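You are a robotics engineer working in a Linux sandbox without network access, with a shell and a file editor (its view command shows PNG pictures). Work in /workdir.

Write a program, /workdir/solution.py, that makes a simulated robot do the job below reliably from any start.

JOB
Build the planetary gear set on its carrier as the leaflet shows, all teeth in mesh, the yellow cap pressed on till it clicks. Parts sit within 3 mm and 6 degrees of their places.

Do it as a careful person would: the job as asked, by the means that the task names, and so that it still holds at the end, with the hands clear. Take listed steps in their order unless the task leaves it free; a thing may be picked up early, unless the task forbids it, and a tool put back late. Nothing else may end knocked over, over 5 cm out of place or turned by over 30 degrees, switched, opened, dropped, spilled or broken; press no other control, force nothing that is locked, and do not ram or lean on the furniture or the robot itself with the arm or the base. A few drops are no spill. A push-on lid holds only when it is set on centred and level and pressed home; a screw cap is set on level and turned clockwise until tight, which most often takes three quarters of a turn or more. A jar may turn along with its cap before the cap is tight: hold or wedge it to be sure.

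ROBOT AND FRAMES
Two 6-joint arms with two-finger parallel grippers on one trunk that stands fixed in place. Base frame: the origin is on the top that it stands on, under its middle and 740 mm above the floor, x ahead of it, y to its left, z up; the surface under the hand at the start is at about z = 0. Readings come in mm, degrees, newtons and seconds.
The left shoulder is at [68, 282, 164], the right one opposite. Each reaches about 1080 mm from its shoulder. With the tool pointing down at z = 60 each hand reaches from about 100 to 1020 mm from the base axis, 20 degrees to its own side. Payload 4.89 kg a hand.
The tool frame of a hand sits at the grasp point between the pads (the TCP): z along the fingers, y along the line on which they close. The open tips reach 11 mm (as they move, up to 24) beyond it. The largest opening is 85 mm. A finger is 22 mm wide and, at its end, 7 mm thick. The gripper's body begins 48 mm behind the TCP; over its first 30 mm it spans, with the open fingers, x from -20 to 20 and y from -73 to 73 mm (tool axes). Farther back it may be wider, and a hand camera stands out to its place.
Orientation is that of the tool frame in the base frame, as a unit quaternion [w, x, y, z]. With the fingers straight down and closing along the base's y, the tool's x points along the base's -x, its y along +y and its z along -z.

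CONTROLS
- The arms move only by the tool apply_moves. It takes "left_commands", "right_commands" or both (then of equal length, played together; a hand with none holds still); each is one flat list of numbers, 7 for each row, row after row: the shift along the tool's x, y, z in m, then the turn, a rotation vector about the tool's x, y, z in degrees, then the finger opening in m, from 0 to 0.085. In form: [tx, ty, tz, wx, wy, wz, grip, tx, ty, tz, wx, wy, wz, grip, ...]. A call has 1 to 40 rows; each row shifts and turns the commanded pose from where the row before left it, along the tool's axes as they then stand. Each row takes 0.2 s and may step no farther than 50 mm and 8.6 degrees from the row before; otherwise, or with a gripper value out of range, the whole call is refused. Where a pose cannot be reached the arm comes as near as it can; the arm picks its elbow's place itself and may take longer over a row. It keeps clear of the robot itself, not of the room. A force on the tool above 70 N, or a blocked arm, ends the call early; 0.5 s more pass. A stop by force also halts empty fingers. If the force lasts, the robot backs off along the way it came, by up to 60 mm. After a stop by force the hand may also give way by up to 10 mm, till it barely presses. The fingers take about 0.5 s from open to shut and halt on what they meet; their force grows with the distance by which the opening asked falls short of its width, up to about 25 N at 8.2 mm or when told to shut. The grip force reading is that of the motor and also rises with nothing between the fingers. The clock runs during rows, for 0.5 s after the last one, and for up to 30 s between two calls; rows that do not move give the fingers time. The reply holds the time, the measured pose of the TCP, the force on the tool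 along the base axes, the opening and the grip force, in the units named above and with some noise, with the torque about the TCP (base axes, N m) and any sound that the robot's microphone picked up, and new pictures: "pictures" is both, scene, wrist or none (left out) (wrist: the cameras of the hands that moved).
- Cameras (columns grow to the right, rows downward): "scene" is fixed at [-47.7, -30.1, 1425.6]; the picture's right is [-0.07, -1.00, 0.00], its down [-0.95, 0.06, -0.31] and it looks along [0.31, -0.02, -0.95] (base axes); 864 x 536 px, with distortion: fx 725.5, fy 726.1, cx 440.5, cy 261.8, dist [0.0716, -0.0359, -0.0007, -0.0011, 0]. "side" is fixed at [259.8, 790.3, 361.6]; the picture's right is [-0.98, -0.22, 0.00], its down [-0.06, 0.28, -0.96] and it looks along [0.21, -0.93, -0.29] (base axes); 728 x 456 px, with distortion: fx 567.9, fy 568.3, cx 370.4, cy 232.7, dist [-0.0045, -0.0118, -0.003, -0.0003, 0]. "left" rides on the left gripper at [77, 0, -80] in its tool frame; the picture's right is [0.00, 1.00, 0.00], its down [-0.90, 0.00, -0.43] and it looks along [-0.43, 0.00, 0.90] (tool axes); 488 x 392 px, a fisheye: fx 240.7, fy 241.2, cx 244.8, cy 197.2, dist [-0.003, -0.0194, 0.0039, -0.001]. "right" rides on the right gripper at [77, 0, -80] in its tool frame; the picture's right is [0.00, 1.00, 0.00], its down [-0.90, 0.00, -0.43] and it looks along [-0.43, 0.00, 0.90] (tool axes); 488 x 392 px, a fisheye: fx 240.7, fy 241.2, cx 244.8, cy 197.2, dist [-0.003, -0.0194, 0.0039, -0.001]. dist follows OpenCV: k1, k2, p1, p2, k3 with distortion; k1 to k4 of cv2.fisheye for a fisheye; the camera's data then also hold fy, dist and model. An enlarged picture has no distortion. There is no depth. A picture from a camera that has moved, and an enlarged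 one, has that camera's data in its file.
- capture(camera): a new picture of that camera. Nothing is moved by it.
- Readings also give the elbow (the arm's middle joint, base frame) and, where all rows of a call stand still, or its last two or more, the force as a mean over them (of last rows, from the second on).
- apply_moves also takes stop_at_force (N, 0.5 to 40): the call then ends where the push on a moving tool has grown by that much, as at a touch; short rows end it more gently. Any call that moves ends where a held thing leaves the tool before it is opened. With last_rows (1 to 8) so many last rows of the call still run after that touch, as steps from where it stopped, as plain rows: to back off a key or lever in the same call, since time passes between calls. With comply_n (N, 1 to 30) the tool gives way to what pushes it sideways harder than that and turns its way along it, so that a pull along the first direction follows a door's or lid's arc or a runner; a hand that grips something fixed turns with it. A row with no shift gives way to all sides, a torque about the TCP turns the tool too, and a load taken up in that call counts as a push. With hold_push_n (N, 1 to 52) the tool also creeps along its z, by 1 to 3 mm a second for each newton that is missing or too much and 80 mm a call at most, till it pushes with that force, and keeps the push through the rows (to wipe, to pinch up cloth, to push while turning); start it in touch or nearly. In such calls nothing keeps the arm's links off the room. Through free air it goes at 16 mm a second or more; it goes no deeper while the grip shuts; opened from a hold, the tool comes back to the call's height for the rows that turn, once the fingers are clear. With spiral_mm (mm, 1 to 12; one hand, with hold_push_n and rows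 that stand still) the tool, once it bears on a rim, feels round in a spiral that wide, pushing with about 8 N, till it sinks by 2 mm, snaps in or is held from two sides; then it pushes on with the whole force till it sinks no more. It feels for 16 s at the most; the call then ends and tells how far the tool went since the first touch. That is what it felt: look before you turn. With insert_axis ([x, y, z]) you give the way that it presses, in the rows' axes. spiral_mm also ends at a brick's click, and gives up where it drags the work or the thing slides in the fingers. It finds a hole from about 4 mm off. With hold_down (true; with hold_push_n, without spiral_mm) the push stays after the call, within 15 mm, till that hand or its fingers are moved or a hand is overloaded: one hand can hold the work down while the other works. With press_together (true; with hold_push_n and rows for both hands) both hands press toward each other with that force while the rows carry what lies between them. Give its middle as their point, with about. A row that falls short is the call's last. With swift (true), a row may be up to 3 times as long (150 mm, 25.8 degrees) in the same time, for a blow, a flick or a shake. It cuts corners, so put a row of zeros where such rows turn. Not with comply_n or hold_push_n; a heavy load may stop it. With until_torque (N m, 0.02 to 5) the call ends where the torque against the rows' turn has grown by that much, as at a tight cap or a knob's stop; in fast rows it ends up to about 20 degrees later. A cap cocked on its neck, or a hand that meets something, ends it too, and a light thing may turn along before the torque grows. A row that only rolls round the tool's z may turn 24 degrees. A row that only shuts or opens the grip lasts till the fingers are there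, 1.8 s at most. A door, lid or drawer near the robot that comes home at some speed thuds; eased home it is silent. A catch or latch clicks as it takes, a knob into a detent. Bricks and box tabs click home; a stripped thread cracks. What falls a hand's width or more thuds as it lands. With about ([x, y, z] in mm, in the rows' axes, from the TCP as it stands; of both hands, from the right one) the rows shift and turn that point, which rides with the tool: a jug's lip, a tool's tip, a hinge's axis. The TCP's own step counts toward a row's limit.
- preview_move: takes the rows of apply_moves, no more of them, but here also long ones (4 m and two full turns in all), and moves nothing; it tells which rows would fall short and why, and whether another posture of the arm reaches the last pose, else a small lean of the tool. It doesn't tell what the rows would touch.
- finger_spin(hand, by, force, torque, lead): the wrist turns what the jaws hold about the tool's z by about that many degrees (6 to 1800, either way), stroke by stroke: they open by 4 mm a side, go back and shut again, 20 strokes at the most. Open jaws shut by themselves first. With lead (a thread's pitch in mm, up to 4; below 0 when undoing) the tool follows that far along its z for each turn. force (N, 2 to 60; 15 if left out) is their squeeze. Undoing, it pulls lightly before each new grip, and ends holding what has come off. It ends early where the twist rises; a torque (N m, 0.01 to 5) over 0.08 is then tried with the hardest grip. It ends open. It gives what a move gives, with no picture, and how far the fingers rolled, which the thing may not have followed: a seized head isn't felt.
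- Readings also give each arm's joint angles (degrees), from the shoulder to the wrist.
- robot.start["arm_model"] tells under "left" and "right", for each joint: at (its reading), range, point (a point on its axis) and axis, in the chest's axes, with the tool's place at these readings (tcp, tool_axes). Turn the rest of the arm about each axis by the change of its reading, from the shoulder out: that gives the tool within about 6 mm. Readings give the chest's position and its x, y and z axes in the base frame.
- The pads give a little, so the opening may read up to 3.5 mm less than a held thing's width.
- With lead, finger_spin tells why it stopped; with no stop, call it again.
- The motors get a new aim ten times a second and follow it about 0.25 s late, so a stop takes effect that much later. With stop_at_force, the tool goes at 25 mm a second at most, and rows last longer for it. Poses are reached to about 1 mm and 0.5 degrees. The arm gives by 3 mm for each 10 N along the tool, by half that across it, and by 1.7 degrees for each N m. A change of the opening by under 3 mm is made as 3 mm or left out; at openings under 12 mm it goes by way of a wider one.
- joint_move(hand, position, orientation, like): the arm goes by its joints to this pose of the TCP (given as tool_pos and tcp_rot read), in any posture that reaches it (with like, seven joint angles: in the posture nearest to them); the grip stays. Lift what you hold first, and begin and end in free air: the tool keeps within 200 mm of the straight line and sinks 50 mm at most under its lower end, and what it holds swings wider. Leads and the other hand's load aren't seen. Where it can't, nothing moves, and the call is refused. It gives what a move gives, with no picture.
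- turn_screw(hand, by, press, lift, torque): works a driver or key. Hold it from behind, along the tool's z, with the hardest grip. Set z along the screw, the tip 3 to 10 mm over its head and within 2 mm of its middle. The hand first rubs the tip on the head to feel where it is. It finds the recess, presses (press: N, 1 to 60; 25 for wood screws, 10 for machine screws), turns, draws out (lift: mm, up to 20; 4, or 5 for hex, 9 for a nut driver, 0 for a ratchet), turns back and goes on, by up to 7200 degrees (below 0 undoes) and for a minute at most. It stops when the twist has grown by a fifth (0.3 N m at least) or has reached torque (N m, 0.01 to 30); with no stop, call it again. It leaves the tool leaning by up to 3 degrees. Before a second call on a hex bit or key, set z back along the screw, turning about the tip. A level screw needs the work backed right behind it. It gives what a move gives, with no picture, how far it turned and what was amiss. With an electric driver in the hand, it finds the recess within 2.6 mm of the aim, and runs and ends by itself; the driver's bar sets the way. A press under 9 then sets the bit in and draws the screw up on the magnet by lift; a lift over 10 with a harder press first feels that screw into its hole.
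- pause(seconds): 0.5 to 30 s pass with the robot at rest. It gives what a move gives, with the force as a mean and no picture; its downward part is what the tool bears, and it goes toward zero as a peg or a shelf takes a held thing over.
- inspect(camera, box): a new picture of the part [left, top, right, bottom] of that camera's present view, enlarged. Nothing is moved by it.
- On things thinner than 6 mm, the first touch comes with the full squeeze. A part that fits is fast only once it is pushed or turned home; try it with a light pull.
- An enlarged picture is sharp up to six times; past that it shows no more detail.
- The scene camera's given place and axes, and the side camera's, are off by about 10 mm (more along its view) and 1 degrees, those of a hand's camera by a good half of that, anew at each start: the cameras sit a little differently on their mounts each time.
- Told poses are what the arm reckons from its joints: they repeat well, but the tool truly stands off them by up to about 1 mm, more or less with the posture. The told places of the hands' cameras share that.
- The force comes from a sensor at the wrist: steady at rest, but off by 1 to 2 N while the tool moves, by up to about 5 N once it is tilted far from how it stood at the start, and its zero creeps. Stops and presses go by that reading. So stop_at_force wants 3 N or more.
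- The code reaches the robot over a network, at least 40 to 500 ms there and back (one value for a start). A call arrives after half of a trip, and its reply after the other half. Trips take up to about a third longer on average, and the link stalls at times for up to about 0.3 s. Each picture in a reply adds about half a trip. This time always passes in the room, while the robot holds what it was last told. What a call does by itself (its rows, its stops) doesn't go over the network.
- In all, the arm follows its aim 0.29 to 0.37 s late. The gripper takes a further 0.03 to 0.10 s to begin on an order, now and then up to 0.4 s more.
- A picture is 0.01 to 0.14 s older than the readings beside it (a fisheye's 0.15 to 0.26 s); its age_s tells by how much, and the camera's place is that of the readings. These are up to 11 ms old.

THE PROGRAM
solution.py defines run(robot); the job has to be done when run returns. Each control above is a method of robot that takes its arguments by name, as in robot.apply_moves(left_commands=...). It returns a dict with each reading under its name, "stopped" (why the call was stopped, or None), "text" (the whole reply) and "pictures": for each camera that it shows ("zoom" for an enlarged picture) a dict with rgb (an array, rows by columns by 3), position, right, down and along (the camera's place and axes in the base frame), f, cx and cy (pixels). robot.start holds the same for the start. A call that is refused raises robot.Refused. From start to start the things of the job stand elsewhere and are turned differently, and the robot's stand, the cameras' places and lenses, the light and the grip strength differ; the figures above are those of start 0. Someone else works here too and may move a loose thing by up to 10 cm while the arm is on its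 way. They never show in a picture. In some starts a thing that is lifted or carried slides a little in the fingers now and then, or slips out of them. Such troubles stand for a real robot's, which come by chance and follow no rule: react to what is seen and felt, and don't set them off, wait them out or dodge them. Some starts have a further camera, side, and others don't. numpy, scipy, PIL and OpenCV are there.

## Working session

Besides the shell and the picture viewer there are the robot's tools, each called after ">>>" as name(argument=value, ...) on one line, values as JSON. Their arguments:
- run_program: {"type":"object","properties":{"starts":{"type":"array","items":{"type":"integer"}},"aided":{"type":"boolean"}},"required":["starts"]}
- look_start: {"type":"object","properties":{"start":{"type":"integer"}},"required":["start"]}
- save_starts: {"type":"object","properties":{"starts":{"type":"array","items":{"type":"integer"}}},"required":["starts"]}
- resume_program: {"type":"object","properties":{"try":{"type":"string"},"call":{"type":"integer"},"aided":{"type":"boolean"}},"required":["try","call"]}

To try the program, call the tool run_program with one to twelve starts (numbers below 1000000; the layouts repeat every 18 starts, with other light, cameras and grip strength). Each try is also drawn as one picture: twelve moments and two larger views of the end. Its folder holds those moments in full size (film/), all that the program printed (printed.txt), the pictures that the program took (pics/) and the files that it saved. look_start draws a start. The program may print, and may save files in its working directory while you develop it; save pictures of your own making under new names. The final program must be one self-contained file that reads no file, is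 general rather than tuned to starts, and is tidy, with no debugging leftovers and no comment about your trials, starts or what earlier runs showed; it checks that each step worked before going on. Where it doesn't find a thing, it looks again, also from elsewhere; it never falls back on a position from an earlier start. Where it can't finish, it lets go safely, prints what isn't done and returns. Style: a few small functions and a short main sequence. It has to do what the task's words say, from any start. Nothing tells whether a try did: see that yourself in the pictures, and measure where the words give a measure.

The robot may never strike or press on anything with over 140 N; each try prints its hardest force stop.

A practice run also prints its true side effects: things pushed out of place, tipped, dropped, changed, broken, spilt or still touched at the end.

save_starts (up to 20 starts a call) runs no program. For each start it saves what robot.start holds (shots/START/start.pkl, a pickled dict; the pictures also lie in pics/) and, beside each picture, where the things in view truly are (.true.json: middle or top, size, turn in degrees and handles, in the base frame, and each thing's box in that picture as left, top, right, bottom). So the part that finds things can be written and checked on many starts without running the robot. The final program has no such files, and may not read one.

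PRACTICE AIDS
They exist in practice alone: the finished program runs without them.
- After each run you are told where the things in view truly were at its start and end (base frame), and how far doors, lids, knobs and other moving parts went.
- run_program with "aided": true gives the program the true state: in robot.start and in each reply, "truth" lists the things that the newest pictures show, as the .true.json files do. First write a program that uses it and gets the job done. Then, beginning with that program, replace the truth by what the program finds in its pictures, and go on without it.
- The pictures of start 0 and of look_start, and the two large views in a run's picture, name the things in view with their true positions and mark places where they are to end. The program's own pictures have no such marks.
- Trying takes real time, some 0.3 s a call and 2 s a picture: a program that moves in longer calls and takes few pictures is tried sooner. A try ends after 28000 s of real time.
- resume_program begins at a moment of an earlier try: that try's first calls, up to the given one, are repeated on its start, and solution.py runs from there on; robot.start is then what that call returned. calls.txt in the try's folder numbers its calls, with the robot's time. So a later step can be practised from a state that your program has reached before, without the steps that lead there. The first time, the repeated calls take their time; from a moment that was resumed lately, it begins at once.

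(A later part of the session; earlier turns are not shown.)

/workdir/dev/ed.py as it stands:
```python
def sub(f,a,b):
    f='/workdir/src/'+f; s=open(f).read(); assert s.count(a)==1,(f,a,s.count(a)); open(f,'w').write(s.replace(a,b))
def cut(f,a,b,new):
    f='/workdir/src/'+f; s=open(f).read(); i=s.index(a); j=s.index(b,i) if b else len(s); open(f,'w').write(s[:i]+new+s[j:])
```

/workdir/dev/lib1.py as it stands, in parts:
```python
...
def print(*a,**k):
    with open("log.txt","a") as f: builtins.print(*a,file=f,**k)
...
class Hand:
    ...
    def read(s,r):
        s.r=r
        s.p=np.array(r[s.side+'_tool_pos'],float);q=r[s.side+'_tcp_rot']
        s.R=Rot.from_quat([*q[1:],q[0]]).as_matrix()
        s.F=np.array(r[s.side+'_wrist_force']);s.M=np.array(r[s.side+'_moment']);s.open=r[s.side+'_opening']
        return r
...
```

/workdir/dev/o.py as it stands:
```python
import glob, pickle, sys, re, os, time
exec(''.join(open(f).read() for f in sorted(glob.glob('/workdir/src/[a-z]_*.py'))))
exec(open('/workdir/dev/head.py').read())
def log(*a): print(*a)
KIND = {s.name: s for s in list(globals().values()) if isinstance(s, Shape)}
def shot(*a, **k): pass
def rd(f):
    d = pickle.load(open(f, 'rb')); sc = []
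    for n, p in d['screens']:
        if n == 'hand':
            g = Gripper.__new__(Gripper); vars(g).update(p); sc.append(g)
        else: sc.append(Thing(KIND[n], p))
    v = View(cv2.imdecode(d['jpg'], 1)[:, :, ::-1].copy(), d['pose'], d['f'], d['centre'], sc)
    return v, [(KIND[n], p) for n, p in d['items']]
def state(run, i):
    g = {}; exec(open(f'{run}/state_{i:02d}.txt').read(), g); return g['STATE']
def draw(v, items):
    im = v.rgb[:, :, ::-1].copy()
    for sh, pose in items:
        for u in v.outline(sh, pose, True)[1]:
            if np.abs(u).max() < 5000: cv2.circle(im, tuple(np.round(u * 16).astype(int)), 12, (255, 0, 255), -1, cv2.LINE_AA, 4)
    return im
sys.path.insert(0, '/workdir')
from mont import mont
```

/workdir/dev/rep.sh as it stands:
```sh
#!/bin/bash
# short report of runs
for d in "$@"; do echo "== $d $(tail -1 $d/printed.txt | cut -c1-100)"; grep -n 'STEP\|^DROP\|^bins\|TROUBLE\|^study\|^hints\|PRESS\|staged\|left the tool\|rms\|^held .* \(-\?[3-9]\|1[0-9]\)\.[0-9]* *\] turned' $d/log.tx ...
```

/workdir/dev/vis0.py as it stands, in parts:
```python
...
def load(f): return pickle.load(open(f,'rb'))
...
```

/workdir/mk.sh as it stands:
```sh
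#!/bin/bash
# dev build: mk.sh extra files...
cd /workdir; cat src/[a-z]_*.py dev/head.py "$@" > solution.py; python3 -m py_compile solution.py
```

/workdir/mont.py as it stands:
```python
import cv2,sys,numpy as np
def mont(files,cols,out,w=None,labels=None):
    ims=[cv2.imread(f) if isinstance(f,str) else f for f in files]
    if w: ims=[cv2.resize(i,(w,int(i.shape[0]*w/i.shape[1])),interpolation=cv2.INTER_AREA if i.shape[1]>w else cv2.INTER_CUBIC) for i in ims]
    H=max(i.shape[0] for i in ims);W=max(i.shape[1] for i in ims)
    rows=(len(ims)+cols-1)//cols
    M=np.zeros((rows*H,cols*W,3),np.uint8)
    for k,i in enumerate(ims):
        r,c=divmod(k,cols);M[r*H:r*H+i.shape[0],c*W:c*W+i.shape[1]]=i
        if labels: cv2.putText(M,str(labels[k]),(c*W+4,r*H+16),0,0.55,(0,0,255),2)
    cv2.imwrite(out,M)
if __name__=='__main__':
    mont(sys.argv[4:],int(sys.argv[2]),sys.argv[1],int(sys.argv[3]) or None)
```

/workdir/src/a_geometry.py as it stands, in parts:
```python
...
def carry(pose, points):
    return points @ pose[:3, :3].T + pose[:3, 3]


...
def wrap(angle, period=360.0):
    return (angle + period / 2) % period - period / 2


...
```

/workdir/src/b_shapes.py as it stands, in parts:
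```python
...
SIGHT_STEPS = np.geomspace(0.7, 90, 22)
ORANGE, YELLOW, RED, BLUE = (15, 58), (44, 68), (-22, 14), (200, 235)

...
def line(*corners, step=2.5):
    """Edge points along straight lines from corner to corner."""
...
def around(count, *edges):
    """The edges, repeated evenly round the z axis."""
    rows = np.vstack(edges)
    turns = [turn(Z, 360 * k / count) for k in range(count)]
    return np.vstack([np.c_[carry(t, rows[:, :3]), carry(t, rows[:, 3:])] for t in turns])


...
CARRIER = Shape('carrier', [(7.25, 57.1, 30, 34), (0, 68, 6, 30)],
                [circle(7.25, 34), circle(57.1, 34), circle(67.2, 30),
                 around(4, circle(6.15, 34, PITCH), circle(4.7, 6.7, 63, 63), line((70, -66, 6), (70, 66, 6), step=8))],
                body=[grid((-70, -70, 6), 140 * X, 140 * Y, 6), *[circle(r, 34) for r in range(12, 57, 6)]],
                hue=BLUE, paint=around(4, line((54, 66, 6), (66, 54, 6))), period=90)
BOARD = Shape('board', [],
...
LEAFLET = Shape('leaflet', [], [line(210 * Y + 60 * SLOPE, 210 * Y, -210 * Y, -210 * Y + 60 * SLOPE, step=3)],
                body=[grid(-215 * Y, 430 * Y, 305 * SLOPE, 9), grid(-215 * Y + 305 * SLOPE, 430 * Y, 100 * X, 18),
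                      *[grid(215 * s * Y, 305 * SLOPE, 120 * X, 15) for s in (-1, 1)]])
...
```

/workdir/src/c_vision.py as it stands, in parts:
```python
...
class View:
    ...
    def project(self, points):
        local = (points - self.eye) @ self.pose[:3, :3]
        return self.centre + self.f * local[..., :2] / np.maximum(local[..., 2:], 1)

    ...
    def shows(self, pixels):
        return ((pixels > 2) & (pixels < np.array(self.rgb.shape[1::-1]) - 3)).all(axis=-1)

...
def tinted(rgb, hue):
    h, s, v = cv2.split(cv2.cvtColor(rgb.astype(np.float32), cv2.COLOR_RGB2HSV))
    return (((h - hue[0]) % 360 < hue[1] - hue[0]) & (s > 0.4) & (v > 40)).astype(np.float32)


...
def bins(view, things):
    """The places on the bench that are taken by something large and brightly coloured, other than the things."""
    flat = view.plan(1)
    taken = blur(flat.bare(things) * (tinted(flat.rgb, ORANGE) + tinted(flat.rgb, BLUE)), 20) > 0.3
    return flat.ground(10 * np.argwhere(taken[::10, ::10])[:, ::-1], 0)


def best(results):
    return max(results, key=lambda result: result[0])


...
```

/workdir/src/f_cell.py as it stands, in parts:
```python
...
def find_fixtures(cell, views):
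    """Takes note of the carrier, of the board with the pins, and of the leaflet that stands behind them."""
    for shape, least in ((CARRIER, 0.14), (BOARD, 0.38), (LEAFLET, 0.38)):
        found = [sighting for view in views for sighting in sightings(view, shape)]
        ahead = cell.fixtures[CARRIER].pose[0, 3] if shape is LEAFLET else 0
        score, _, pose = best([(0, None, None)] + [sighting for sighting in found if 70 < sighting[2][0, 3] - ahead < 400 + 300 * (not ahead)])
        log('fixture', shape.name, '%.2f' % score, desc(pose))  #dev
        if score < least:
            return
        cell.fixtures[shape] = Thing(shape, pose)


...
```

View /workdir/v/a.png

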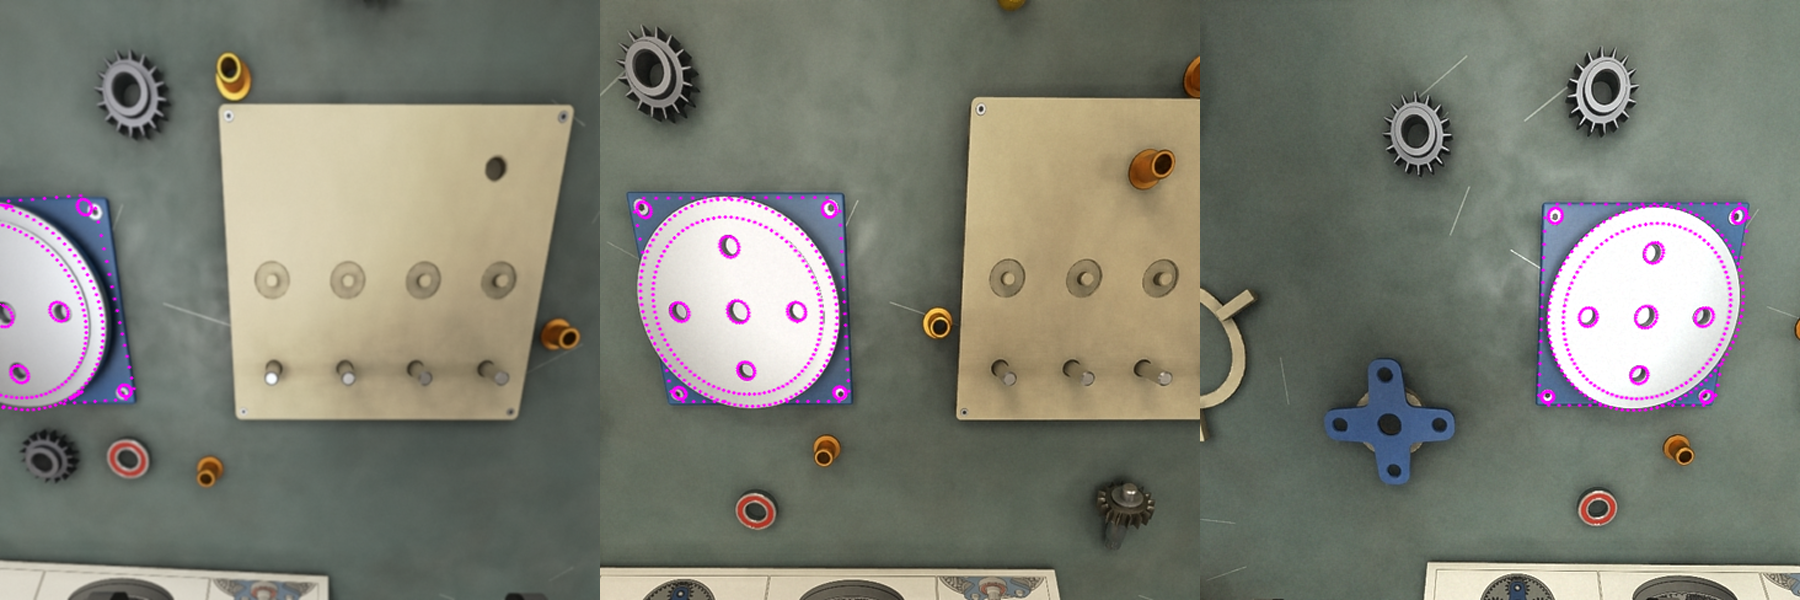

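```bash
cd /workdir && cat > /tmp/t.py <<'EOF'
exec(open('/workdir/dev/o.py').read())
import collections
S=collections.defaultdict(list)
for run in sorted(glob.glob('runs/01[45]_*')):
    row=collections.defaultdict(list)
    for f in sorted(glob.glob(run+'/p*_sweep.pkl')):
        v,items=rd(f); hsv=cv2.cvtColor(v.rgb.astype(np.float32),cv2.COLOR_RGB2HSV)
        row['bench'].append(np.median(hsv.reshape(-1,3),axis=0))
        for sh,p in items:
            if sh.hue:
                px=v.project(carry(p,sh.paint[:,:3]))
                if v.shows(px).all():
                    c=hsv[tuple(np.round(px).astype(int).T[::-1])]; c[:,0]=wrap(c[:,0]-100)+100; row[sh.name].append(np.median(c,axis=0))
    print(run[5:],' | '.join('%s h%.0f-%.0f s%.2f-%.2f v%.0f'%(k[:9],np.min(x,0)[0],np.max(x,0)[0],np.min(x,0)[1],np.max(x,0)[1],np.min(x,0)[2]) for k,x in sorted(row.items())))
EOF
python3 /tmp/t.py
```

```text
014_start13 
014_start19 bearing h3-4 s0.44-0.64 v189 | bench h70-110 s0.06-0.09 v111 | bush h29-45 s0.19-0.69 v137 | cap h54-55 s0.54-0.71 v231 | carrier h219-219 s0.26-0.26 v169 | carrier p h219-219 s0.42-0.51 v154
014_start5 bearing h3-4 s0.32-0.65 v179 | bench h132-147 s0.08-0.09 v96 | bush h33-45 s0.30-0.65 v123 | cap h50-52 s0.58-0.84 v244 | carrier h216-216 s0.33-0.38 v146 | carrier p h218-219 s0.51-0.51 v128
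014_start6 bearing h4-5 s0.19-0.70 v158 | bench h158-189 s0.08-0.11 v116 | bush h32-48 s0.40-0.61 v120 | cap h55-60 s0.50-0.64 v236 | carrier p h221-221 s0.52-0.52 v152
015_start0 bearing h4-4 s0.59-0.64 v154 | bench h132-168 s0.08-0.12 v101 | bush h32-49 s0.27-0.67 v120 | cap h60-60 s0.52-0.52 v254 | carrier h217-217 s0.39-0.39 v136 | carrier p h218-219 s0.44-0.51 v133
015_start13 bearing h5-5 s0.44-0.68 v216 | bench h50-160 s0.06-0.12 v96 | bush h28-42 s0.32-0.72 v126 | cap h51-52 s0.70-0.81 v255 | carrier h218-223 s0.27-0.36 v138 | carrier p h220-221 s0.46-0.49 v114
015_start19 bearing h3-4 s0.43-0.64 v193 | bench h70-110 s0.06-0.09 v110 | bush h29-44 s0.18-0.70 v136 | cap h54-55 s0.54-0.71 v231 | carrier h219-219 s0.28-0.28 v170 | carrier p h218-219 s0.42-0.52 v158
015_start2 bearing h2-4 s0.46-0.54 v132 | bench h160-170 s0.10-0.13 v100 | bush h32-45 s0.52-0.97 v136 | cap h52-54 s0.70-0.81 v214 | carrier h215-215 s0.36-0.36 v168 | carrier p h219-219 s0.50-0.50 v134
015_start4 bearing h4-5 s0.53-0.63 v168 | bench h103-147 s0.06-0.08 v98 | bush h31-45 s0.15-0.69 v134 | cap h54-59 s0.53-0.63 v242 | carrier h218-218 s0.35-0.38 v160 | carrier p h219-220 s0.47-0.49 v132
015_start9 bearing h4-4 s0.76-0.76 v144 | bench h103-180 s0.07-0.12 v109 | bush h31-44 s0.20-0.70 v95 | cap h51-51 s0.77-0.77 v234 | carrier h216-216 s0.35-0.35 v128 | carrier p h218-219 s0.48-0.52 v163
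```

```bash
cd /workdir && cat > /tmp/e3.py <<'EOF'
exec(open('/workdir/dev/ed.py').read())
f='b_shapes.py'
sub(f,"ORANGE, YELLOW, RED, BLUE = (15, 58), (44, 68), (-22, 14), (200, 235)","""# Colours: the range of the hue, and the least saturation.
ORANGE, YELLOW, RED = (15, 58, 0.4), (44, 68, 0.4), (-22, 16, 0.27)
BLUE, PALE_BLUE, GAUDY = (200, 238, 0.34), (200, 238, 0.2), (0, 360, 0.62)""")
sub(f,"hue=BLUE, paint=around(4, line((54","hue=PALE_BLUE, paint=around(4, line((54")
f='c_vision.py'
sub(f,"(s > 0.4) & (v > 40)","(s > hue[2]) & (v > 40)")
sub(f,"(tinted(flat.rgb, ORANGE) + tinted(flat.rgb, BLUE))","tinted(flat.rgb, GAUDY)")
f='f_cell.py'
sub(f,"((CARRIER, 0.14),","((CARRIER, 0.2),")
sub(f,"""        ahead = cell.fixtures[CARRIER].pose[0, 3] if shape is LEAFLET else 0
        score, _, pose = best([(0, None, None)] + [sighting for sighting in found if 70 < sighting[2][0, 3] - ahead < 400 + 300 * (not ahead)])
""","""        if shape is LEAFLET:
            found = [sighting for sighting in found if 70 < (sighting[2] - cell.fixtures[CARRIER].pose)[0, 3] < 400]
        score, _, pose = best([(0, None, None), *found])
""")
EOF
python3 /tmp/e3.py; (timeout 560 python3 dev/t5.py 0 7 > /tmp/a.txt 2>&1 & timeout 560 python3 dev/t5.py 7 14 > /tmp/b.txt 2>&1; wait); cat /tmp/a.txt /tmp/b.txt | grep -v decoys| cut -c1-220; ./mk.sh
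```

```text
108 42s carrier 0.39 [388.61 -90.7 0. | board 0.69 [366.97 167.62 0. | leaflet 0.70 [605.22 -65.98 0. bins 137 [ 615. -690.] [ 675. -480.]
109 41s carrier 0.63 [384.96 48.58 -0. | board 0.64 [364.09 313.18 -0. | leaflet 0.71 [593.76 65.69 0. bins 136 [ 622. -587.] [ 672. -347.]
110 46s carrier 0.62 [382.1 -0.81 0. | board 0.56 [371.41 276.08 0. | leaflet 0.64 [606.93 135.96 -0. bins 151 [ 612. -650.] [ 672. -400.]
   missing bush [[333.0, 408.0, 9.0]] hints [('0.85', ([248.,  -9.,  12.])), ('0.63', ([340., 416.,  12.])), ('0.61', ([339., 417.,  12.])), ('0.59', ([-59., 269.,  12.])), ('0.39', ([257.,  -4.,  12.]))]
111 44s carrier 0.57 [381.03 95.13 0. | board 0.69 [360.54 360.63 -0. | leaflet 0.56 [606.98 209.13 0. bins 156 [ 620. -522.] [ 670. -292.]
112 41s carrier 0.58 [390.28 -9.46 0. | board 0.52 [365.33 263.81 0. | leaflet 0.49 [614.32 29.05 0. bins 134 [ 622. -650.] [ 672. -410.]
   missing sun gear [[552.0, 296.0, 18.0]] hints [('0.52', ([ 393., -308.,   12.])), ('0.46', ([554., 281.,  12.])), ('0.45', ([557., 308.,  12.])), ('0.45', ([530., 299.,  12.])), ('0.44', ([532., 285.,  12.]))]
113 42s carrier 0.64 [380.81 -2.24 0. | board 0.50 [359.3 256.13 -0. | leaflet 0.64 [593.42 -14.21 0. bins 140 [ 620. -638.] [ 670. -398.]
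114 42s carrier 0.60 [383.46 -0.27 0. | board 0.52 [375.82 263.2 0. | leaflet 0.53 [614.11 -14.51 0. bins 139 [ 620. -641.] [ 670. -401.]
115 59s carrier 0.60 [339.07 -47.78 0. | board 0.54 [309.28 207.11 0. | leaflet 0.65 [526.75 -67.39 0. bins 246 [ 583. -690.] [ 673. -440.]
117 43s carrier 0.54 [369.92 104.44 -0. | board 0.67 [349.15 370.32 -0. | leaflet 0.56 [587.78 221.56 0. bins 133 [ 623. -532.] [ 673. -292.]
   FALSE bush [225.68 311.39  12.25]
119 64s carrier 0.61 [329.97 1.14 -0. | board 0.48 [310.53 267.42 -0. | leaflet 0.65 [569.34 27.55 0. bins 277 [ 570. -679.] [ 670. -389.]
121 42s carrier 0.60 [382.2 -4.03 0. | board 0.54 [357.69 265.4 0. | leaflet 0.78 [598.19 57.34 0. bins 141 [ 624. -641.] [ 674. -401.]
123 41s carrier 0.61 [388. -2.2 -0. | board 0.52 [367.82 264.87 0. | leaflet 0.56 [599.06 -48.14 0. bins 158 [ 611. -649.] [ 671. -399.]
   missing bush [[489.0, 371.0, 9.0]] hints [('0.63', ([487., 369.,  12.])), ('0.30', ([495., 370.,  12.])), ('0.28', ([319., 126.,  12.]))]
124 41s carrier 0.63 [383.65 -10.15 0. | board 0.53 [363.52 256.74 0. | leaflet 0.75 [599.71 129.38 -0. bins 120 [ 632. -650.] [ 672. -410.]
```

>>> run_program(starts=[2,4,15,16], aided=true)

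```text
start 2: the program ran to its end; ended at 310 s after 126 calls; force stops 0; side effects: none; picture: runs/016_start2/film.png
truly, at the start (base frame, mm): planet pin middle [427.0, 346.0, 26.0], turned -90.0 degrees; flanged bush middle [463.0, 235.0, 24.0], turned -77.0 degrees; planet gear middle [207.0, -117.0, 11.0], turned 66.0 degrees; planet pin middle [427.0, 292.0, 26.0], turned -90.0 degrees; flanged bush middle [333.0, 408.0, 9.0], turned 4.0 degrees; planet gear middle [302.0, -232.0, 11.0], turned -160.0 degrees; planet pin middle [427.0, 238.0, 26.0], turned -90.0 degrees; flanged bush middle [505.0, 390.0, 12.0], turned 94.0 degrees; planet gear middle [506.0, -9.0, 11.0], turned 150.0 degrees; planet pin middle [427.0, 184.0, 26.0], turned -90.0 degrees; flanged bush middle [239.0, -18.0, 12.0], turned 132.0 degrees; planet gear middle [614.0, -241.0, 11.0], turned -158.0 degrees; ring gear middle [302.0, -434.0, 9.0], turned 174.0 degrees; sun gear middle [449.0, 402.0, 36.0], turned -35.0 degrees; carrier plate middle [470.0, -190.0, 13.0], turned -90.0 degrees; ball bearing middle [524.0, 90.0, 5.0], turned -164.0 degrees
truly, at the end (base frame, mm): planet pin middle [427.0, 346.0, 26.0], turned -90.0 degrees; flanged bush middle [463.0, 235.0, 24.0], turned -77.0 degrees; planet gear middle [207.0, -117.0, 11.0], turned 66.0 degrees; planet pin middle [427.0, 292.0, 26.0], turned -90.0 degrees; flanged bush middle [333.0, 408.0, 9.0], turned 4.0 degrees; planet gear middle [302.0, -232.0, 11.0], turned -160.0 degrees; planet pin middle [427.0, 238.0, 26.0], turned -90.0 degrees; flanged bush middle [505.0, 390.0, 12.0], turned 94.0 degrees; planet gear middle [506.0, -9.0, 11.0], turned 150.0 degrees; planet pin middle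 [427.0, 184.0, 26.0], turned -90.0 degrees; flanged bush middle [239.0, -18.0, 12.0], turned 132.0 degrees; planet gear middle [614.0, -241.0, 11.0], turned -158.0 degrees; ring gear middle [302.0, -434.0, 9.0], turned 174.0 degrees; sun gear middle [449.0, 402.0, 36.0], turned -35.0 degrees; carrier plate middle [470.0, -190.0, 13.0], turned -90.0 degrees; ball bearing middle [524.0, 90.0, 5.0], turned -164.0 degrees
Not done: a hand was held up on its way. Still to be fitted: pin, pin, pin, pin, bush, bush, bush, bush, ring gear, planet gear, planet gear, planet gear, planet gear, sun gear, carrier plate, bearing, cap.
A hand could not be taken clear.

start 4: the program ran to its end; ended at 461 s after 199 calls; force stops 0; side effects: none; picture: runs/016_start4/film.png
truly, at the start (base frame, mm): planet pin middle [427.0, 346.0, 26.0], turned -90.0 degrees; flanged bush middle [300.0, 268.0, 24.0], turned 119.0 degrees; planet gear middle [253.0, -37.0, 11.0], turned -105.0 degrees; planet pin middle [427.0, 292.0, 26.0], turned -90.0 degrees; flanged bush middle [396.0, 137.0, 12.0], turned -99.0 degrees; planet gear middle [276.0, -155.0, 11.0], turned 134.0 degrees; planet pin middle [427.0, 238.0, 26.0], turned -90.0 degrees; flanged bush middle [250.0, 297.0, 12.0], turned 52.0 degrees; planet gear middle [147.0, 34.0, 11.0], turned -50.0 degrees; planet pin middle [427.0, 184.0, 26.0], turned -90.0 degrees; flanged bush middle [494.0, 49.0, 12.0], turned 143.0 degrees; planet gear middle [140.0, -216.0, 11.0], turned 162.0 degrees; ring gear middle [231.0, -369.0, 9.0], turned 104.0 degrees; sun gear middle [552.0, 296.0, 18.0], turned 108.0 degrees; carrier plate middle [470.0, -190.0, 13.0], turned -90.0 degrees; ball bearing middle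 [549.0, -14.0, 5.0], turned -86.0 degrees
truly, at the end (base frame, mm): planet pin middle [427.0, 346.0, 26.0], turned -90.0 degrees; flanged bush middle [300.0, 268.0, 24.0], turned 119.0 degrees; planet gear middle [253.0, -37.0, 11.0], turned -105.0 degrees; planet pin middle [427.0, 292.0, 26.0], turned -90.0 degrees; flanged bush middle [396.0, 137.0, 12.0], turned -99.0 degrees; planet gear middle [276.0, -155.0, 11.0], turned 134.0 degrees; planet pin middle [427.0, 238.0, 26.0], turned -90.0 degrees; flanged bush middle [250.0, 297.0, 12.0], turned 52.0 degrees; planet gear middle [147.0, 34.0, 11.0], turned -50.0 degrees; planet pin middle [427.0, 184.0, 26.0], turned -90.0 degrees; flanged bush middle [494.0, 49.0, 12.0], turned 143.0 degrees; planet gear middle [140.0, -216.0, 11.0], turned 162.0 degrees; ring gear middle [231.0, -369.0, 9.0], turned 104.0 degrees; sun gear middle [552.0, 296.0, 18.0], turned 108.0 degrees; carrier plate middle [470.0, -190.0, 13.0], turned -90.0 degrees; ball bearing middle [549.0, -14.0, 5.0], turned -86.0 degrees
Not done: found no sun gear. Still to be fitted: pin, pin, pin, pin, bush, bush, bush, bush, ring gear, planet gear, planet gear, planet gear, planet gear, sun gear, carrier plate, bearing, cap.

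start 15: the program ran to its end; ended at 637 s after 326 calls; force stops 0; side effects: none; picture: runs/016_start15/film.png
truly, at the start (base frame, mm): planet pin middle [427.0, 346.0, 26.0], turned -90.0 degrees; flanged bush middle [489.0, 371.0, 9.0], turned -87.0 degrees; planet gear middle [319.0, -264.0, 11.0], turned -59.0 degrees; planet pin middle [427.0, 292.0, 26.0], turned -90.0 degrees; flanged bush middle [358.0, 258.0, 24.0], turned -90.0 degrees; planet gear middle [195.0, 77.0, 11.0], turned 109.0 degrees; planet pin middle [427.0, 238.0, 26.0], turned -90.0 degrees; flanged bush middle [250.0, 182.0, 12.0], turned 134.0 degrees; planet gear middle [288.0, -130.0, 11.0], turned -92.0 degrees; planet pin middle [427.0, 184.0, 26.0], turned -90.0 degrees; flanged bush middle [337.0, 128.0, 12.0], turned 19.0 degrees; planet gear middle [365.0, -135.0, 11.0], turned 0.0 degrees; ring gear middle [259.0, -413.0, 9.0], turned 154.0 degrees; sun gear middle [269.0, 94.0, 36.0], turned 81.0 degrees; carrier plate middle [470.0, -190.0, 13.0], turned -90.0 degrees; ball bearing middle [533.0, 70.0, 5.0], turned 45.0 degrees
truly, at the end (base frame, mm): planet pin middle [385.0, -40.0, 46.0], turned -135.0 degrees; flanged bush middle [489.0, 371.0, 9.0], turned -87.0 degrees; planet gear middle [319.0, -264.0, 11.0], turned -59.0 degrees; planet pin middle [345.0, 0.0, 46.0], turned -121.0 degrees; flanged bush middle [345.0, -1.0, 46.0], turned -120.0 degrees; planet gear middle [195.0, 77.0, 11.0], turned 109.0 degrees; planet pin middle [385.0, 40.0, 46.0], turned -104.0 degrees; flanged bush middle [385.0, 39.0, 46.0], turned 134.0 degrees; planet gear middle [288.0, -130.0, 11.0], turned -92.0 degrees; planet pin middle [425.0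, 0.0, 46.0], turned -103.0 degrees; flanged bush middle [425.0, 0.0, 46.0], turned 64.0 degrees; planet gear middle [365.0, -135.0, 11.0], turned 0.0 degrees; ring gear middle [259.0, -413.0, 9.0], turned 154.0 degrees; sun gear middle [269.0, 94.0, 36.0], turned 81.0 degrees; carrier plate middle [470.0, -190.0, 13.0], turned -90.0 degrees; ball bearing middle [533.0, 70.0, 5.0], turned 45.0 degrees
Not done: could not fit the bush. Still to be fitted: bush, ring gear, planet gear, planet gear, planet gear, planet gear, sun gear, carrier plate, bearing, cap.

start 16: the program ran to its end; ended at 934 s after 519 calls; force stops 0; side effects: none; picture: runs/016_start16/film.png
truly, at the start (base frame, mm): planet pin middle [427.0, 346.0, 26.0], turned -90.0 degrees; flanged bush middle [213.0, 102.0, 12.0], turned 123.0 degrees; planet gear middle [528.0, -51.0, 11.0], turned -180.0 degrees; planet pin middle [427.0, 292.0, 26.0], turned -90.0 degrees; flanged bush middle [541.0, 179.0, 12.0], turned -28.0 degrees; planet gear middle [308.0, -129.0, 11.0], turned 130.0 degrees; planet pin middle [427.0, 238.0, 26.0], turned -90.0 degrees; flanged bush middle [538.0, 234.0, 12.0], turned -57.0 degrees; planet gear middle [520.0, 63.0, 11.0], turned -141.0 degrees; planet pin middle [427.0, 184.0, 26.0], turned -90.0 degrees; flanged bush middle [283.0, 54.0, 12.0], turned -90.0 degrees; planet gear middle [143.0, 31.0, 11.0], turned 20.0 degrees; ring gear middle [210.0, -307.0, 9.0], turned 105.0 degrees; sun gear middle [218.0, 41.0, 36.0], turned -153.0 degrees; carrier plate middle [470.0, -190.0, 13.0], turned -90.0 degrees; ball bearing middle [250.0, 264.0, 12.0], turned 20.0 degrees
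truly, at the end (base frame, mm): planet pin middle [385.0, -40.0, 46.0], turned -139.0 degrees; flanged bush middle [385.0, 41.0, 46.0], turned 137.0 degrees; planet gear middle [426.0, 0.0, 48.0], turned -169.0 degrees; planet pin middle [345.0, 0.0, 46.0], turned -136.0 degrees; flanged bush middle [345.0, 0.0, 46.0], turned -59.0 degrees; planet gear middle [345.0, 0.0, 48.0], turned 145.0 degrees; planet pin middle [385.0, 40.0, 46.0], turned -121.0 degrees; flanged bush middle [385.0, -40.0, 46.0], turned -102.0 degrees; planet gear middle [385.0, 41.0, 48.0], turned -146.0 degrees; planet pin middle [425.0, 0.0, 46.0], turned -104.0 degrees; flanged bush middle [425.0, 0.0, 46.0], turned -90.0 degrees; planet gear middle [386.0, -39.0, 48.0], turned 10.0 degrees; ring gear middle [385.0, 0.0, 39.0], turned -165.0 degrees; sun gear middle [385.0, 0.0, 60.0], turned -133.0 degrees; carrier plate middle [386.0, 1.0, 62.0], turned -90.0 degrees; ball bearing middle [386.0, 0.0, 70.0], turned -24.0 degrees
The gear set is built.
```

```bash
cd /workdir && N=22 dev/rep.sh runs/016_start{2,4,15,16}; tail -8 runs/016_start2/log.txt | sed 's/  */ /g' | cut -c1-420
```

```text
== runs/016_start2 A hand could not be taken clear.
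  s 26:cal rms 0.20 median 0.10
  s 41:cal rms 0.17 median 0.13
  s 55:bins 214 [ 625.69 -644.6 0. ] [ 705.69 -384.6 0. ]
  s 74:hints [('0.56', ([ 615., -248., 12.])), ('0.55', ([333., 399., 12.])), ('0.55', ([ 613., -253., 12.])), ('0.52', ([336., 401., 12.])), ('0.47', ([ 377., -389., 12.
  s 77:study planet gear [332.57 398.89 12. ] 0.09 [328.75 410.63 31.35] tilt 128.0 yaw 162.0
  s 83:study planet gear [ 377.13 -388.6 12. ] 0.11 [ 374.34 -392.44 7.76] tilt 20.7 yaw 166.7
  s 88:study planet gear [ 458.07 -353.97 12. ] 0.12 [ 464.84 -338.98 51.38] tilt 98.3 yaw -160.9
  s 93:study planet gear [ 389.83 -302.69 12. ] 0.07 [ 365.12 -302.18 48.76] tilt 73.4 yaw -39.1
  s 114:hints [('0.40', ([ 612., -254., 12.])), ('0.39', ([333., 399., 12.])), ('0.38', ([ 615., -248., 12.])), ('0.36', ([336., 401., 12.])), ('0.35', ([610., 275., 12.]
  s 118:study planet gear [332.77 399.13 12. ] 0.16 [310.45 410.35 26.27] tilt 83.8 yaw -14.2
  s 123:study planet gear [609.78 274.76 12. ] 0.11 [637.73 256.57 33.44] tilt 106.9 yaw 162.9
  s 129:study planet gear [ 378.81 -389.04 12. ] 0.10 [ 374.24 -392.63 7.58] tilt 20.0 yaw 167.1
== runs/016_start4 Not done: found no sun gear. Still to be fitted: pin, pin, pin, pin, bush, bush, bush, bush, ring ge
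  s 26:cal rms 0.32 median 0.20
  s 41:cal rms 0.35 median 0.18
  s 57:bins 239 [ 623.49 -648.36 0. ] [ 713.49 -388.36 0. ]
  s 74:hints [('0.55', ([ 380., -388., 12.])), ('0.46', ([526., 305., 12.])), ('0.46', ([546., 286., 12.])), ('0.43', ([528., 287., 12.])), ('0.43', ([549., 303., 12.]))]
  s 78:study sun gear [ 379.88 -387.58 12. ] 0.11 [ 394.14 -356.59 24.94] tilt 106.8 yaw -106.1
  s 84:study sun gear [526.14 304.87 12. ] 0.09 [524.24 316.95 26.33] tilt 71.5 yaw -61.2
  s 89:study sun gear [545.57 286.41 12. ] 0.09 [518.38 280.21 2.44] tilt 35.8 yaw 66.4
  s 95:study sun gear [ 389.37 -304.02 12. ] 0.11 [ 355.6 -312.56 15.49] tilt 70.7 yaw 11.5
  s 100:study sun gear [ 456.11 -354.78 12. ] 0.14 [ 422.31 -357.44 22.37] tilt 82.5 yaw 2.7
  s 121:hints [('0.37', ([ 378., -387., 12.])), ('0.32', ([526., 304., 12.])), ('0.32', ([547., 290., 12.])), ('0.31', ([ 435., -164., 12.])), ('0.31', ([ 82., 197., 12.]
  s 124:study sun gear [ 378.49 -387.29 12. ] 0.12 [ 393.55 -356.54 25.13] tilt 105.7 yaw -118.4
  s 130:study sun gear [525.89 304.42 12. ] 0.11 [518.27 280.66 3. ] tilt 36.0 yaw 59.7
  s 135:study sun gear [547.26 289.85 12. ] 0.08 [545.93 302.75 11.18] tilt 46.9 yaw -157.4
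  s 141:study sun gear [ 434.83 -163.86 12. ] 0.07 [ 459.07 -137.78 21.27] tilt 44.9 yaw -103.4
  s 147:study sun gear [ 81.58 197.17 12. ] 0.00 [113.38 165.99 60. ] tilt 96.0 yaw 129.8
  s 167:hints [('0.36', ([527., 280., 12.])), ('0.35', ([ -60., -497., 12.])), ('0.34', ([335., 50., 12.])), ('0.34', ([ 380., -311., 12.])), ('0.34', ([183., 694., 12.])
  s 171:study sun gear [527.29 280. 12. ] 0.10 [523.51 315.57 26.79] tilt 85.2 yaw -58.0
  s 179:study sun gear [335.05 50.38 12. ] 0.21 [321.25 67.09 15.65] tilt 80.0 yaw -50.6
  s 185:study sun gear [ 379.71 -310.58 12. ] 0.07 [ 402.78 -296.98 55.68] tilt 119.1 yaw -131.0
  s 191:study sun gear [182.63 694.14 12. ] 0.02 [154.21 704.37 50.77] tilt 33.7 yaw -37.5
== runs/016_start15 Not done: could not fit the bush. Still to be fitted: bush, ring gear, planet gear, planet gear, pla
  s 26:cal rms 0.16 median 0.11
  s 41:cal rms 0.16 median 0.13
  s 57:bins 218 [ 616.32 -656.01 0. ] [ 706.32 -386.01 0. ]
  s7 274:TROUBLE the bush is not where it was [492.22 372.03 12.25]
  s7 277:hints [('0.63', ([487., 371., 12.])), ('0.26', ([492., 370., 12.])), ('0.19', ([366., 240., 12.])), ('0.14', ([366., 294., 12.]))]
  s7 280:study bush [486.88 370.55 12. ] 0.61 [476.36 370.72 11.16] tilt 98.2 yaw -0.3
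  s7 285:TROUBLE a hand was held up on its way [488.49 370.66 9.42]
  s7 288:hints [('0.63', ([487., 371., 12.])), ('0.25', ([493., 371., 12.])), ('0.22', ([366., 239., 12.])), ('0.16', ([367., 293., 12.])), ('0.13', ([367., 347., 12.]))]
  s7 291:study bush [486.56 370.91 12. ] 0.60 [476.25 370.77 11.19] tilt 98.5 yaw -0.2
  s7 296:TROUBLE a hand was held up on its way [488.36 370.72 9.37]
  s7 299:hints [('0.62', ([487., 371., 12.])), ('0.26', ([492., 370., 12.])), ('0.20', ([366., 240., 12.])), ('0.15', ([367., 293., 12.])), ('0.13', ([368., 347., 12.]))]
  s7 302:study bush [486.66 370.76 12. ] 0.62 [476.25 370.83 11.31] tilt 98.1 yaw -0.2
  s7 307:TROUBLE a hand was held up on its way [488.38 370.79 9.58]
  s7 310:hints [('0.64', ([486., 371., 12.])), ('0.27', ([492., 370., 12.])), ('0.17', ([365., 240., 12.])), ('0.16', ([366., 294., 12.]))]
  s7 313:study bush [486.32 371.14 12. ] 0.62 [476.43 370.87 11.05] tilt 98.2 yaw -0.1
  s7 318:TROUBLE a hand was held up on its way [488.56 370.85 9.31]
  s7 321:hints [('0.63', ([486., 371., 12.])), ('0.25', ([492., 371., 12.])), ('0.20', ([365., 239., 12.])), ('0.15', ([366., 294., 12.])), ('0.13', ([367., 348., 12.]))]
  s7 324:study bush [486.22 370.87 12. ] 0.60 [476.09 370.96 11.58] tilt 98.4 yaw -0.3
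  s7 329:TROUBLE a hand was held up on its way [488.21 370.9 9.79]
  s7 332:hints [('0.63', ([486., 370., 12.])), ('0.28', ([492., 371., 12.])), ('0.20', ([365., 239., 12.])), ('0.17', ([365., 294., 12.]))]
  s7 335:study bush [486.47 370.42 12. ] 0.60 [476.18 370.82 11.4 ] tilt 98.3 yaw -0.2
  s7 340:TROUBLE a hand was held up on its way [488.3 370.78 9.62]
== runs/016_start16 The gear set is built.
  s 26:cal rms 0.15 median 0.10
  s 41:cal rms 0.23 median 0.14
  s 57:bins 214 [ 625.58 -651.76 0. ] [ 705.58 -391.76 0. ]
  s8 318:TROUBLE the fingers did not get hold of the ring gear [ 210.55 -306. 7.88]
  s8 322:hints [('0.84', ([ 243., -363., 8.])), ('0.84', ([ 243., -363., 8.])), ('0.42', ([ 247., -345., 9.]))]
  s8 325:study ring gear [ 242.7 -363.22 8.5 ] 0.69 [ 243.17 -363.21 -0.51] tilt 0.3 yaw 1.5
  s15 576:TROUBLE the bearing is not where it was [252.05 266.33 5. ]
  s15 579:hints [('0.96', ([250., 264., 5.])), ('0.96', ([250., 264., 5.])), ('0.40', ([241., 268., 12.]))]
  s15 582:study bearing [250.16 263.67 5. ] 0.87 [252.69 264.92 7.16] tilt 25.0 yaw -167.3
  s17 660:PRESS 25 0.6 True
 r t289 [ 425.1 -384.3 131.2] miss [ 0.71 0.25 -0.2 -0.23 -0.01 -0.02] F [ 0.1 -0.1 0.2] M [0.0, 0.0, 0.0] open 85.2 0.0 
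 r t292 [ 419.1 -314.8 131.7] miss [ 1.08 -0.05 0.54 -0.11 -0.01 -0.01] F [ 0.3 0.1 -0.2] M [-0.03, 0.03, 0.0] open 85.2 0.0 
study planet gear [ 378.81 -389.04 12. ] 0.10 [ 374.24 -392.63 7.58] tilt 20.0 yaw 167.1
 shot p037_study [('flanged bush', [333.0, 408.0, 9.0], 99)]
 shot p038_study [('flanged bush', [333.0, 408.0, 9.0], 99)]
 r t301 [ 459.3 -420.4 340.1] miss [-0.6 -0.5 0.1 -0.11 -0.23 0.11] F [ 0.4 0.4 -0.5] M [-0.06, 0.06, 0.01] open 85.2 0.1 
 l t305 [681.5 284.7 139. ] miss [-2.39 2.1 7.4 1.42 -0.73 0.86] F [-13.4 6.3 20. ] M [0.51, -0.08, 0.54] open 84.5 0.1 
 l t309 [466.9 426.5 332.2] miss [ 7. 6.4 -7.8 -1.26 0.92 -0.92] F [0.6 0.3 1. ] M [-0.03, 0.09, 0.0] open 85.2 0.1 
```

```bash
cd /workdir && grep '^fixture' runs/016_start2/log.txt| sed 's/  */ /g'; sed -n '74,77p' runs/016_start2/log.txt | sed 's/  */ /g' | cut -c1-250;  sed -n '280,286p' runs/016_start15/log.txt | sed 's/  */ /g' | cut -c1-330; cd runs/016_start4; python3 ../../mont.py ../../v/a.png 4 450 p01[1-4]_study.jpg ../016_start2/p00[1256]_sweep.jpg; ls p01*jpg
```

```text
fixture carrier 0.62 [393.94 -2.83 0. ] tilt 0.0 yaw 0.0
fixture board 0.52 [359.79 263.2 -0. ] tilt 0.0 yaw 0.0
fixture leaflet 0.50 [603.99 -4.66 0. ] tilt 0.0 yaw -3.7
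fixture board [365.75 265.17 -0.05] tilt 0.1 yaw -0.3
fixture leaflet [602.96 -4.05 0. ] tilt 0.0 yaw -3.2
hints [('0.56', array([ 615., -248., 12.])), ('0.55', array([333., 399., 12.])), ('0.55', array([ 613., -253., 12.])), ('0.52', array([336., 401., 12.])), ('0.47', array([ 377., -389., 12.]))]
 l t165 [377.9 395.8 131.9] miss [-0.55 0.18 0.3 -0.12 -0.11 -0.14] F [0.5 0.3 0.7] M [-0.06, 0.08, 0.0] open 85.2 0.1 
 l t168 [384.1 465.1 131.1] miss [ 0.41 -0.39 -0.58 -0.06 -0.06 -0.07] F [-0.2 0.5 0.7] M [-0.08, -0.02, 0.0] open 85.2 0.1 
study planet gear [332.57 398.89 12. ] 0.09 [328.75 410.63 31.35] tilt 128.0 yaw 162.0
study bush [486.88 370.55 12. ] 0.61 [476.36 370.72 11.16] tilt 98.2 yaw -0.3
 shot p046_study [('flanged bush', [489.0, 371.0, 9.0], 99)]
 shot p047_study [('flanged bush', [489.0, 371.0, 9.0], 99)]
PLAN bush [476.36 370.72 11.16] tilt 98.2 yaw -0.3 | left [509.34 370.57 25.1 ] tilt 58.2 yaw -0.2 
 l t466 [584.1 387.8 135.2] miss [-35.7 17.7 41.56 -0.34 -15.83 -1.95] F [ 0.3 -1.2 -1.8] M [0.14, 0.25, -0.24] open 85.0 0.0 stopped in row 11 (left hand): the arm was blocked (hand on something outside); the commanded pose is now the measured one ['the left wrist leant on something, up to 147 N', 'hardest press of base, trunk 
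TROUBLE a hand was held up on its way [488.49 370.66 9.42]
 l t470 [521. 368.1 219.9] miss [ 0.17 0.66 -0.2 -0.13 -0.22 -0.07] F [ 1.6 0. -0.5] M [0.03, 0.22, -0.03] open 85.0 0.0 ['hardest press of base, trunk or arm so far: 41 N', 'stops so far: 1']
p010_search.jpg
p011_search.jpg
p012_search.jpg
p013_search.jpg
p014_search.jpg
p015_search.jpg
p016_search.jpg
p017_study.jpg
p018_study.jpg
p019_study.jpg[ WARN:0@0.009] global loadsave.cpp:275 findDecoder imread_('p01[1-4]_study.jpg'): can't open/read file: check file path/integrity
Traceback (most recent call last):
  File "/workdir/runs/016_start4/../../mont.py", line 13, in <module>
    mont(sys.argv[4:],int(sys.argv[2]),sys.argv[1],int(sys.argv[3]) or None)
    ~~~~^^^^^^^^^^^^^^^^^^^^^^^^^^^^^^^^^^^^^^^^^^^^^^^^^^^^^^^^^^^^^^^^^^^^
  File "/workdir/runs/016_start4/../../mont.py", line 4, in mont
    if w: ims=[cv2.resize(i,(w,int(i.shape[0]*w/i.shape[1])),interpolation=cv2.INTER_AREA if i.shape[1]>w else cv2.INTER_CUBIC) for i in ims]
                                   ^^^^^^^
AttributeError: 'NoneType' object has no attribute 'shape'
```

View /workdir/v/a.png

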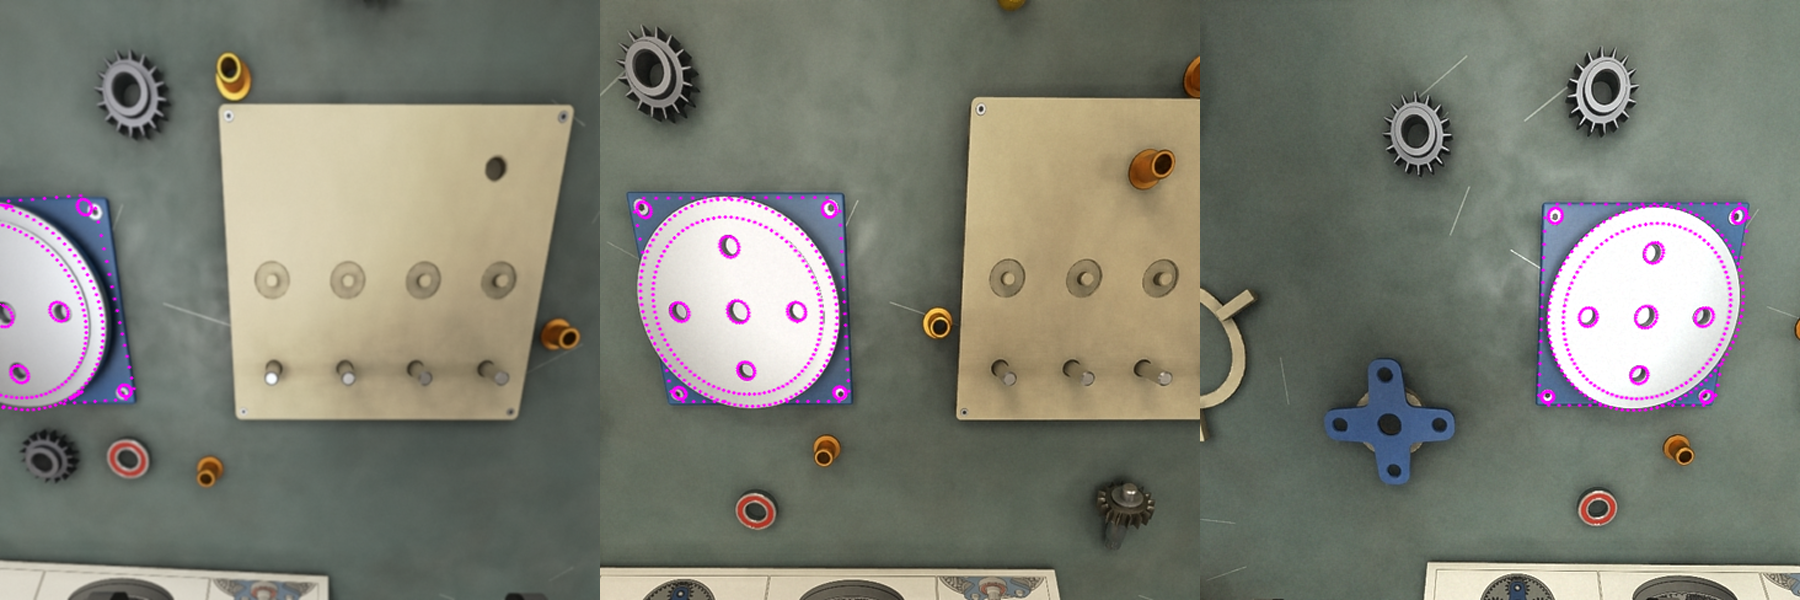

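```bash
cd /workdir && python3 - <<'EOF'
import pickle,numpy as np,cv2
np.set_printoptions(precision=2,suppress=True,linewidth=200)
s=pickle.load(open('shots/0/start.pkl','rb'))
for side in ('left','right'):
    m=s['arm_model'][side]
    for k in m: print(side,k,np.array(m[k]).tolist())
print(s['chest position'])
p=s['pictures']['scene']
for u,v in ((300,93),(600,76),(690,68),(200,97)):
    r=np.array(p['right'])*(u-p['cx'])/p['f']+np.array(p['down'])*(v-p['cy'])/p['f']+np.array(p['along']); print(np.array(p['position'])-r*p['position'][2]/r[2])
EOF
cd runs/016_start4; python3 ../../mont.py ../../v/a.png 4 450 p019_study.jpg p02[012]_study.jpg
```

```text
left at [-3.27, 2.61, 0.0, 91.57, 94.15, 89.98, -3.31]
left range [[-170.0, 170.0], [-95.0, 112.0], [0.0, 0.0], [2.0, 164.0], [-66.0, 273.0], [-170.0, 170.0], [-175.0, 175.0]]
left point [[60.0, 420.0, 0.0], [67.9, 282.2, 0.0], [67.9, 282.2, 0.0], [79.7, 414.1, 424.6], [470.0, 436.4, 396.0], [477.3, 309.6, 396.0], [577.1, 315.3, 296.0]]
left axis [[0.0, 0.0, -1.0], [-0.057, 0.9984, 0.0], [0.0, 0.0, 0.0], [-0.057, 0.9984, 0.0], [0.057, -0.9984, 0.0], [0.9984, 0.057, -0.0004], [0.0004, 0.0003, 1.0]]
left slides [False, False, False, False, False, False, False]
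left tcp [577.0, 315.2, 154.0]
left tool_axes [[-1.0, 0.0007, 0.0004], [0.0007, 1.0, -0.0003], [-0.0004, -0.0003, -1.0]]
right at [7.01, -2.67, 0.0, 91.04, 88.45, 90.0, 7.08]
right range [[-170.0, 170.0], [-95.0, 112.0], [0.0, 0.0], [2.0, 164.0], [-66.0, 273.0], [-170.0, 170.0], [-175.0, 175.0]]
right point [[60.0, -420.0, 0.0], [43.1, -283.0, 0.0], [43.1, -283.0, 0.0], [39.5, -415.5, 424.6], [428.4, -367.6, 435.7], [412.9, -241.6, 435.7], [512.3, -229.3, 335.8]]
right axis [[0.0, 0.0, 1.0], [-0.1221, 0.9925, 0.0], [0.0, 0.0, 0.0], [-0.1221, 0.9925, 0.0], [0.1221, -0.9925, 0.0], [-0.9925, -0.1221, -0.0014], [0.0014, 0.0001, -1.0]]
right slides [False, False, False, False, False, False, False]
right tcp [512.5, -229.3, 193.8]
right tool_axes [[-1.0, 0.0012, -0.0014], [0.0012, 1.0, 0.0001], [0.0014, 0.0001, -1.0]]
[0.2, 0.0, 164.2]
[833.36 224.95   0.  ]
[ 831.13 -450.3     0.  ]
[ 837.94 -656.4     0.  ]
[838.33 447.71   0.  ]
```

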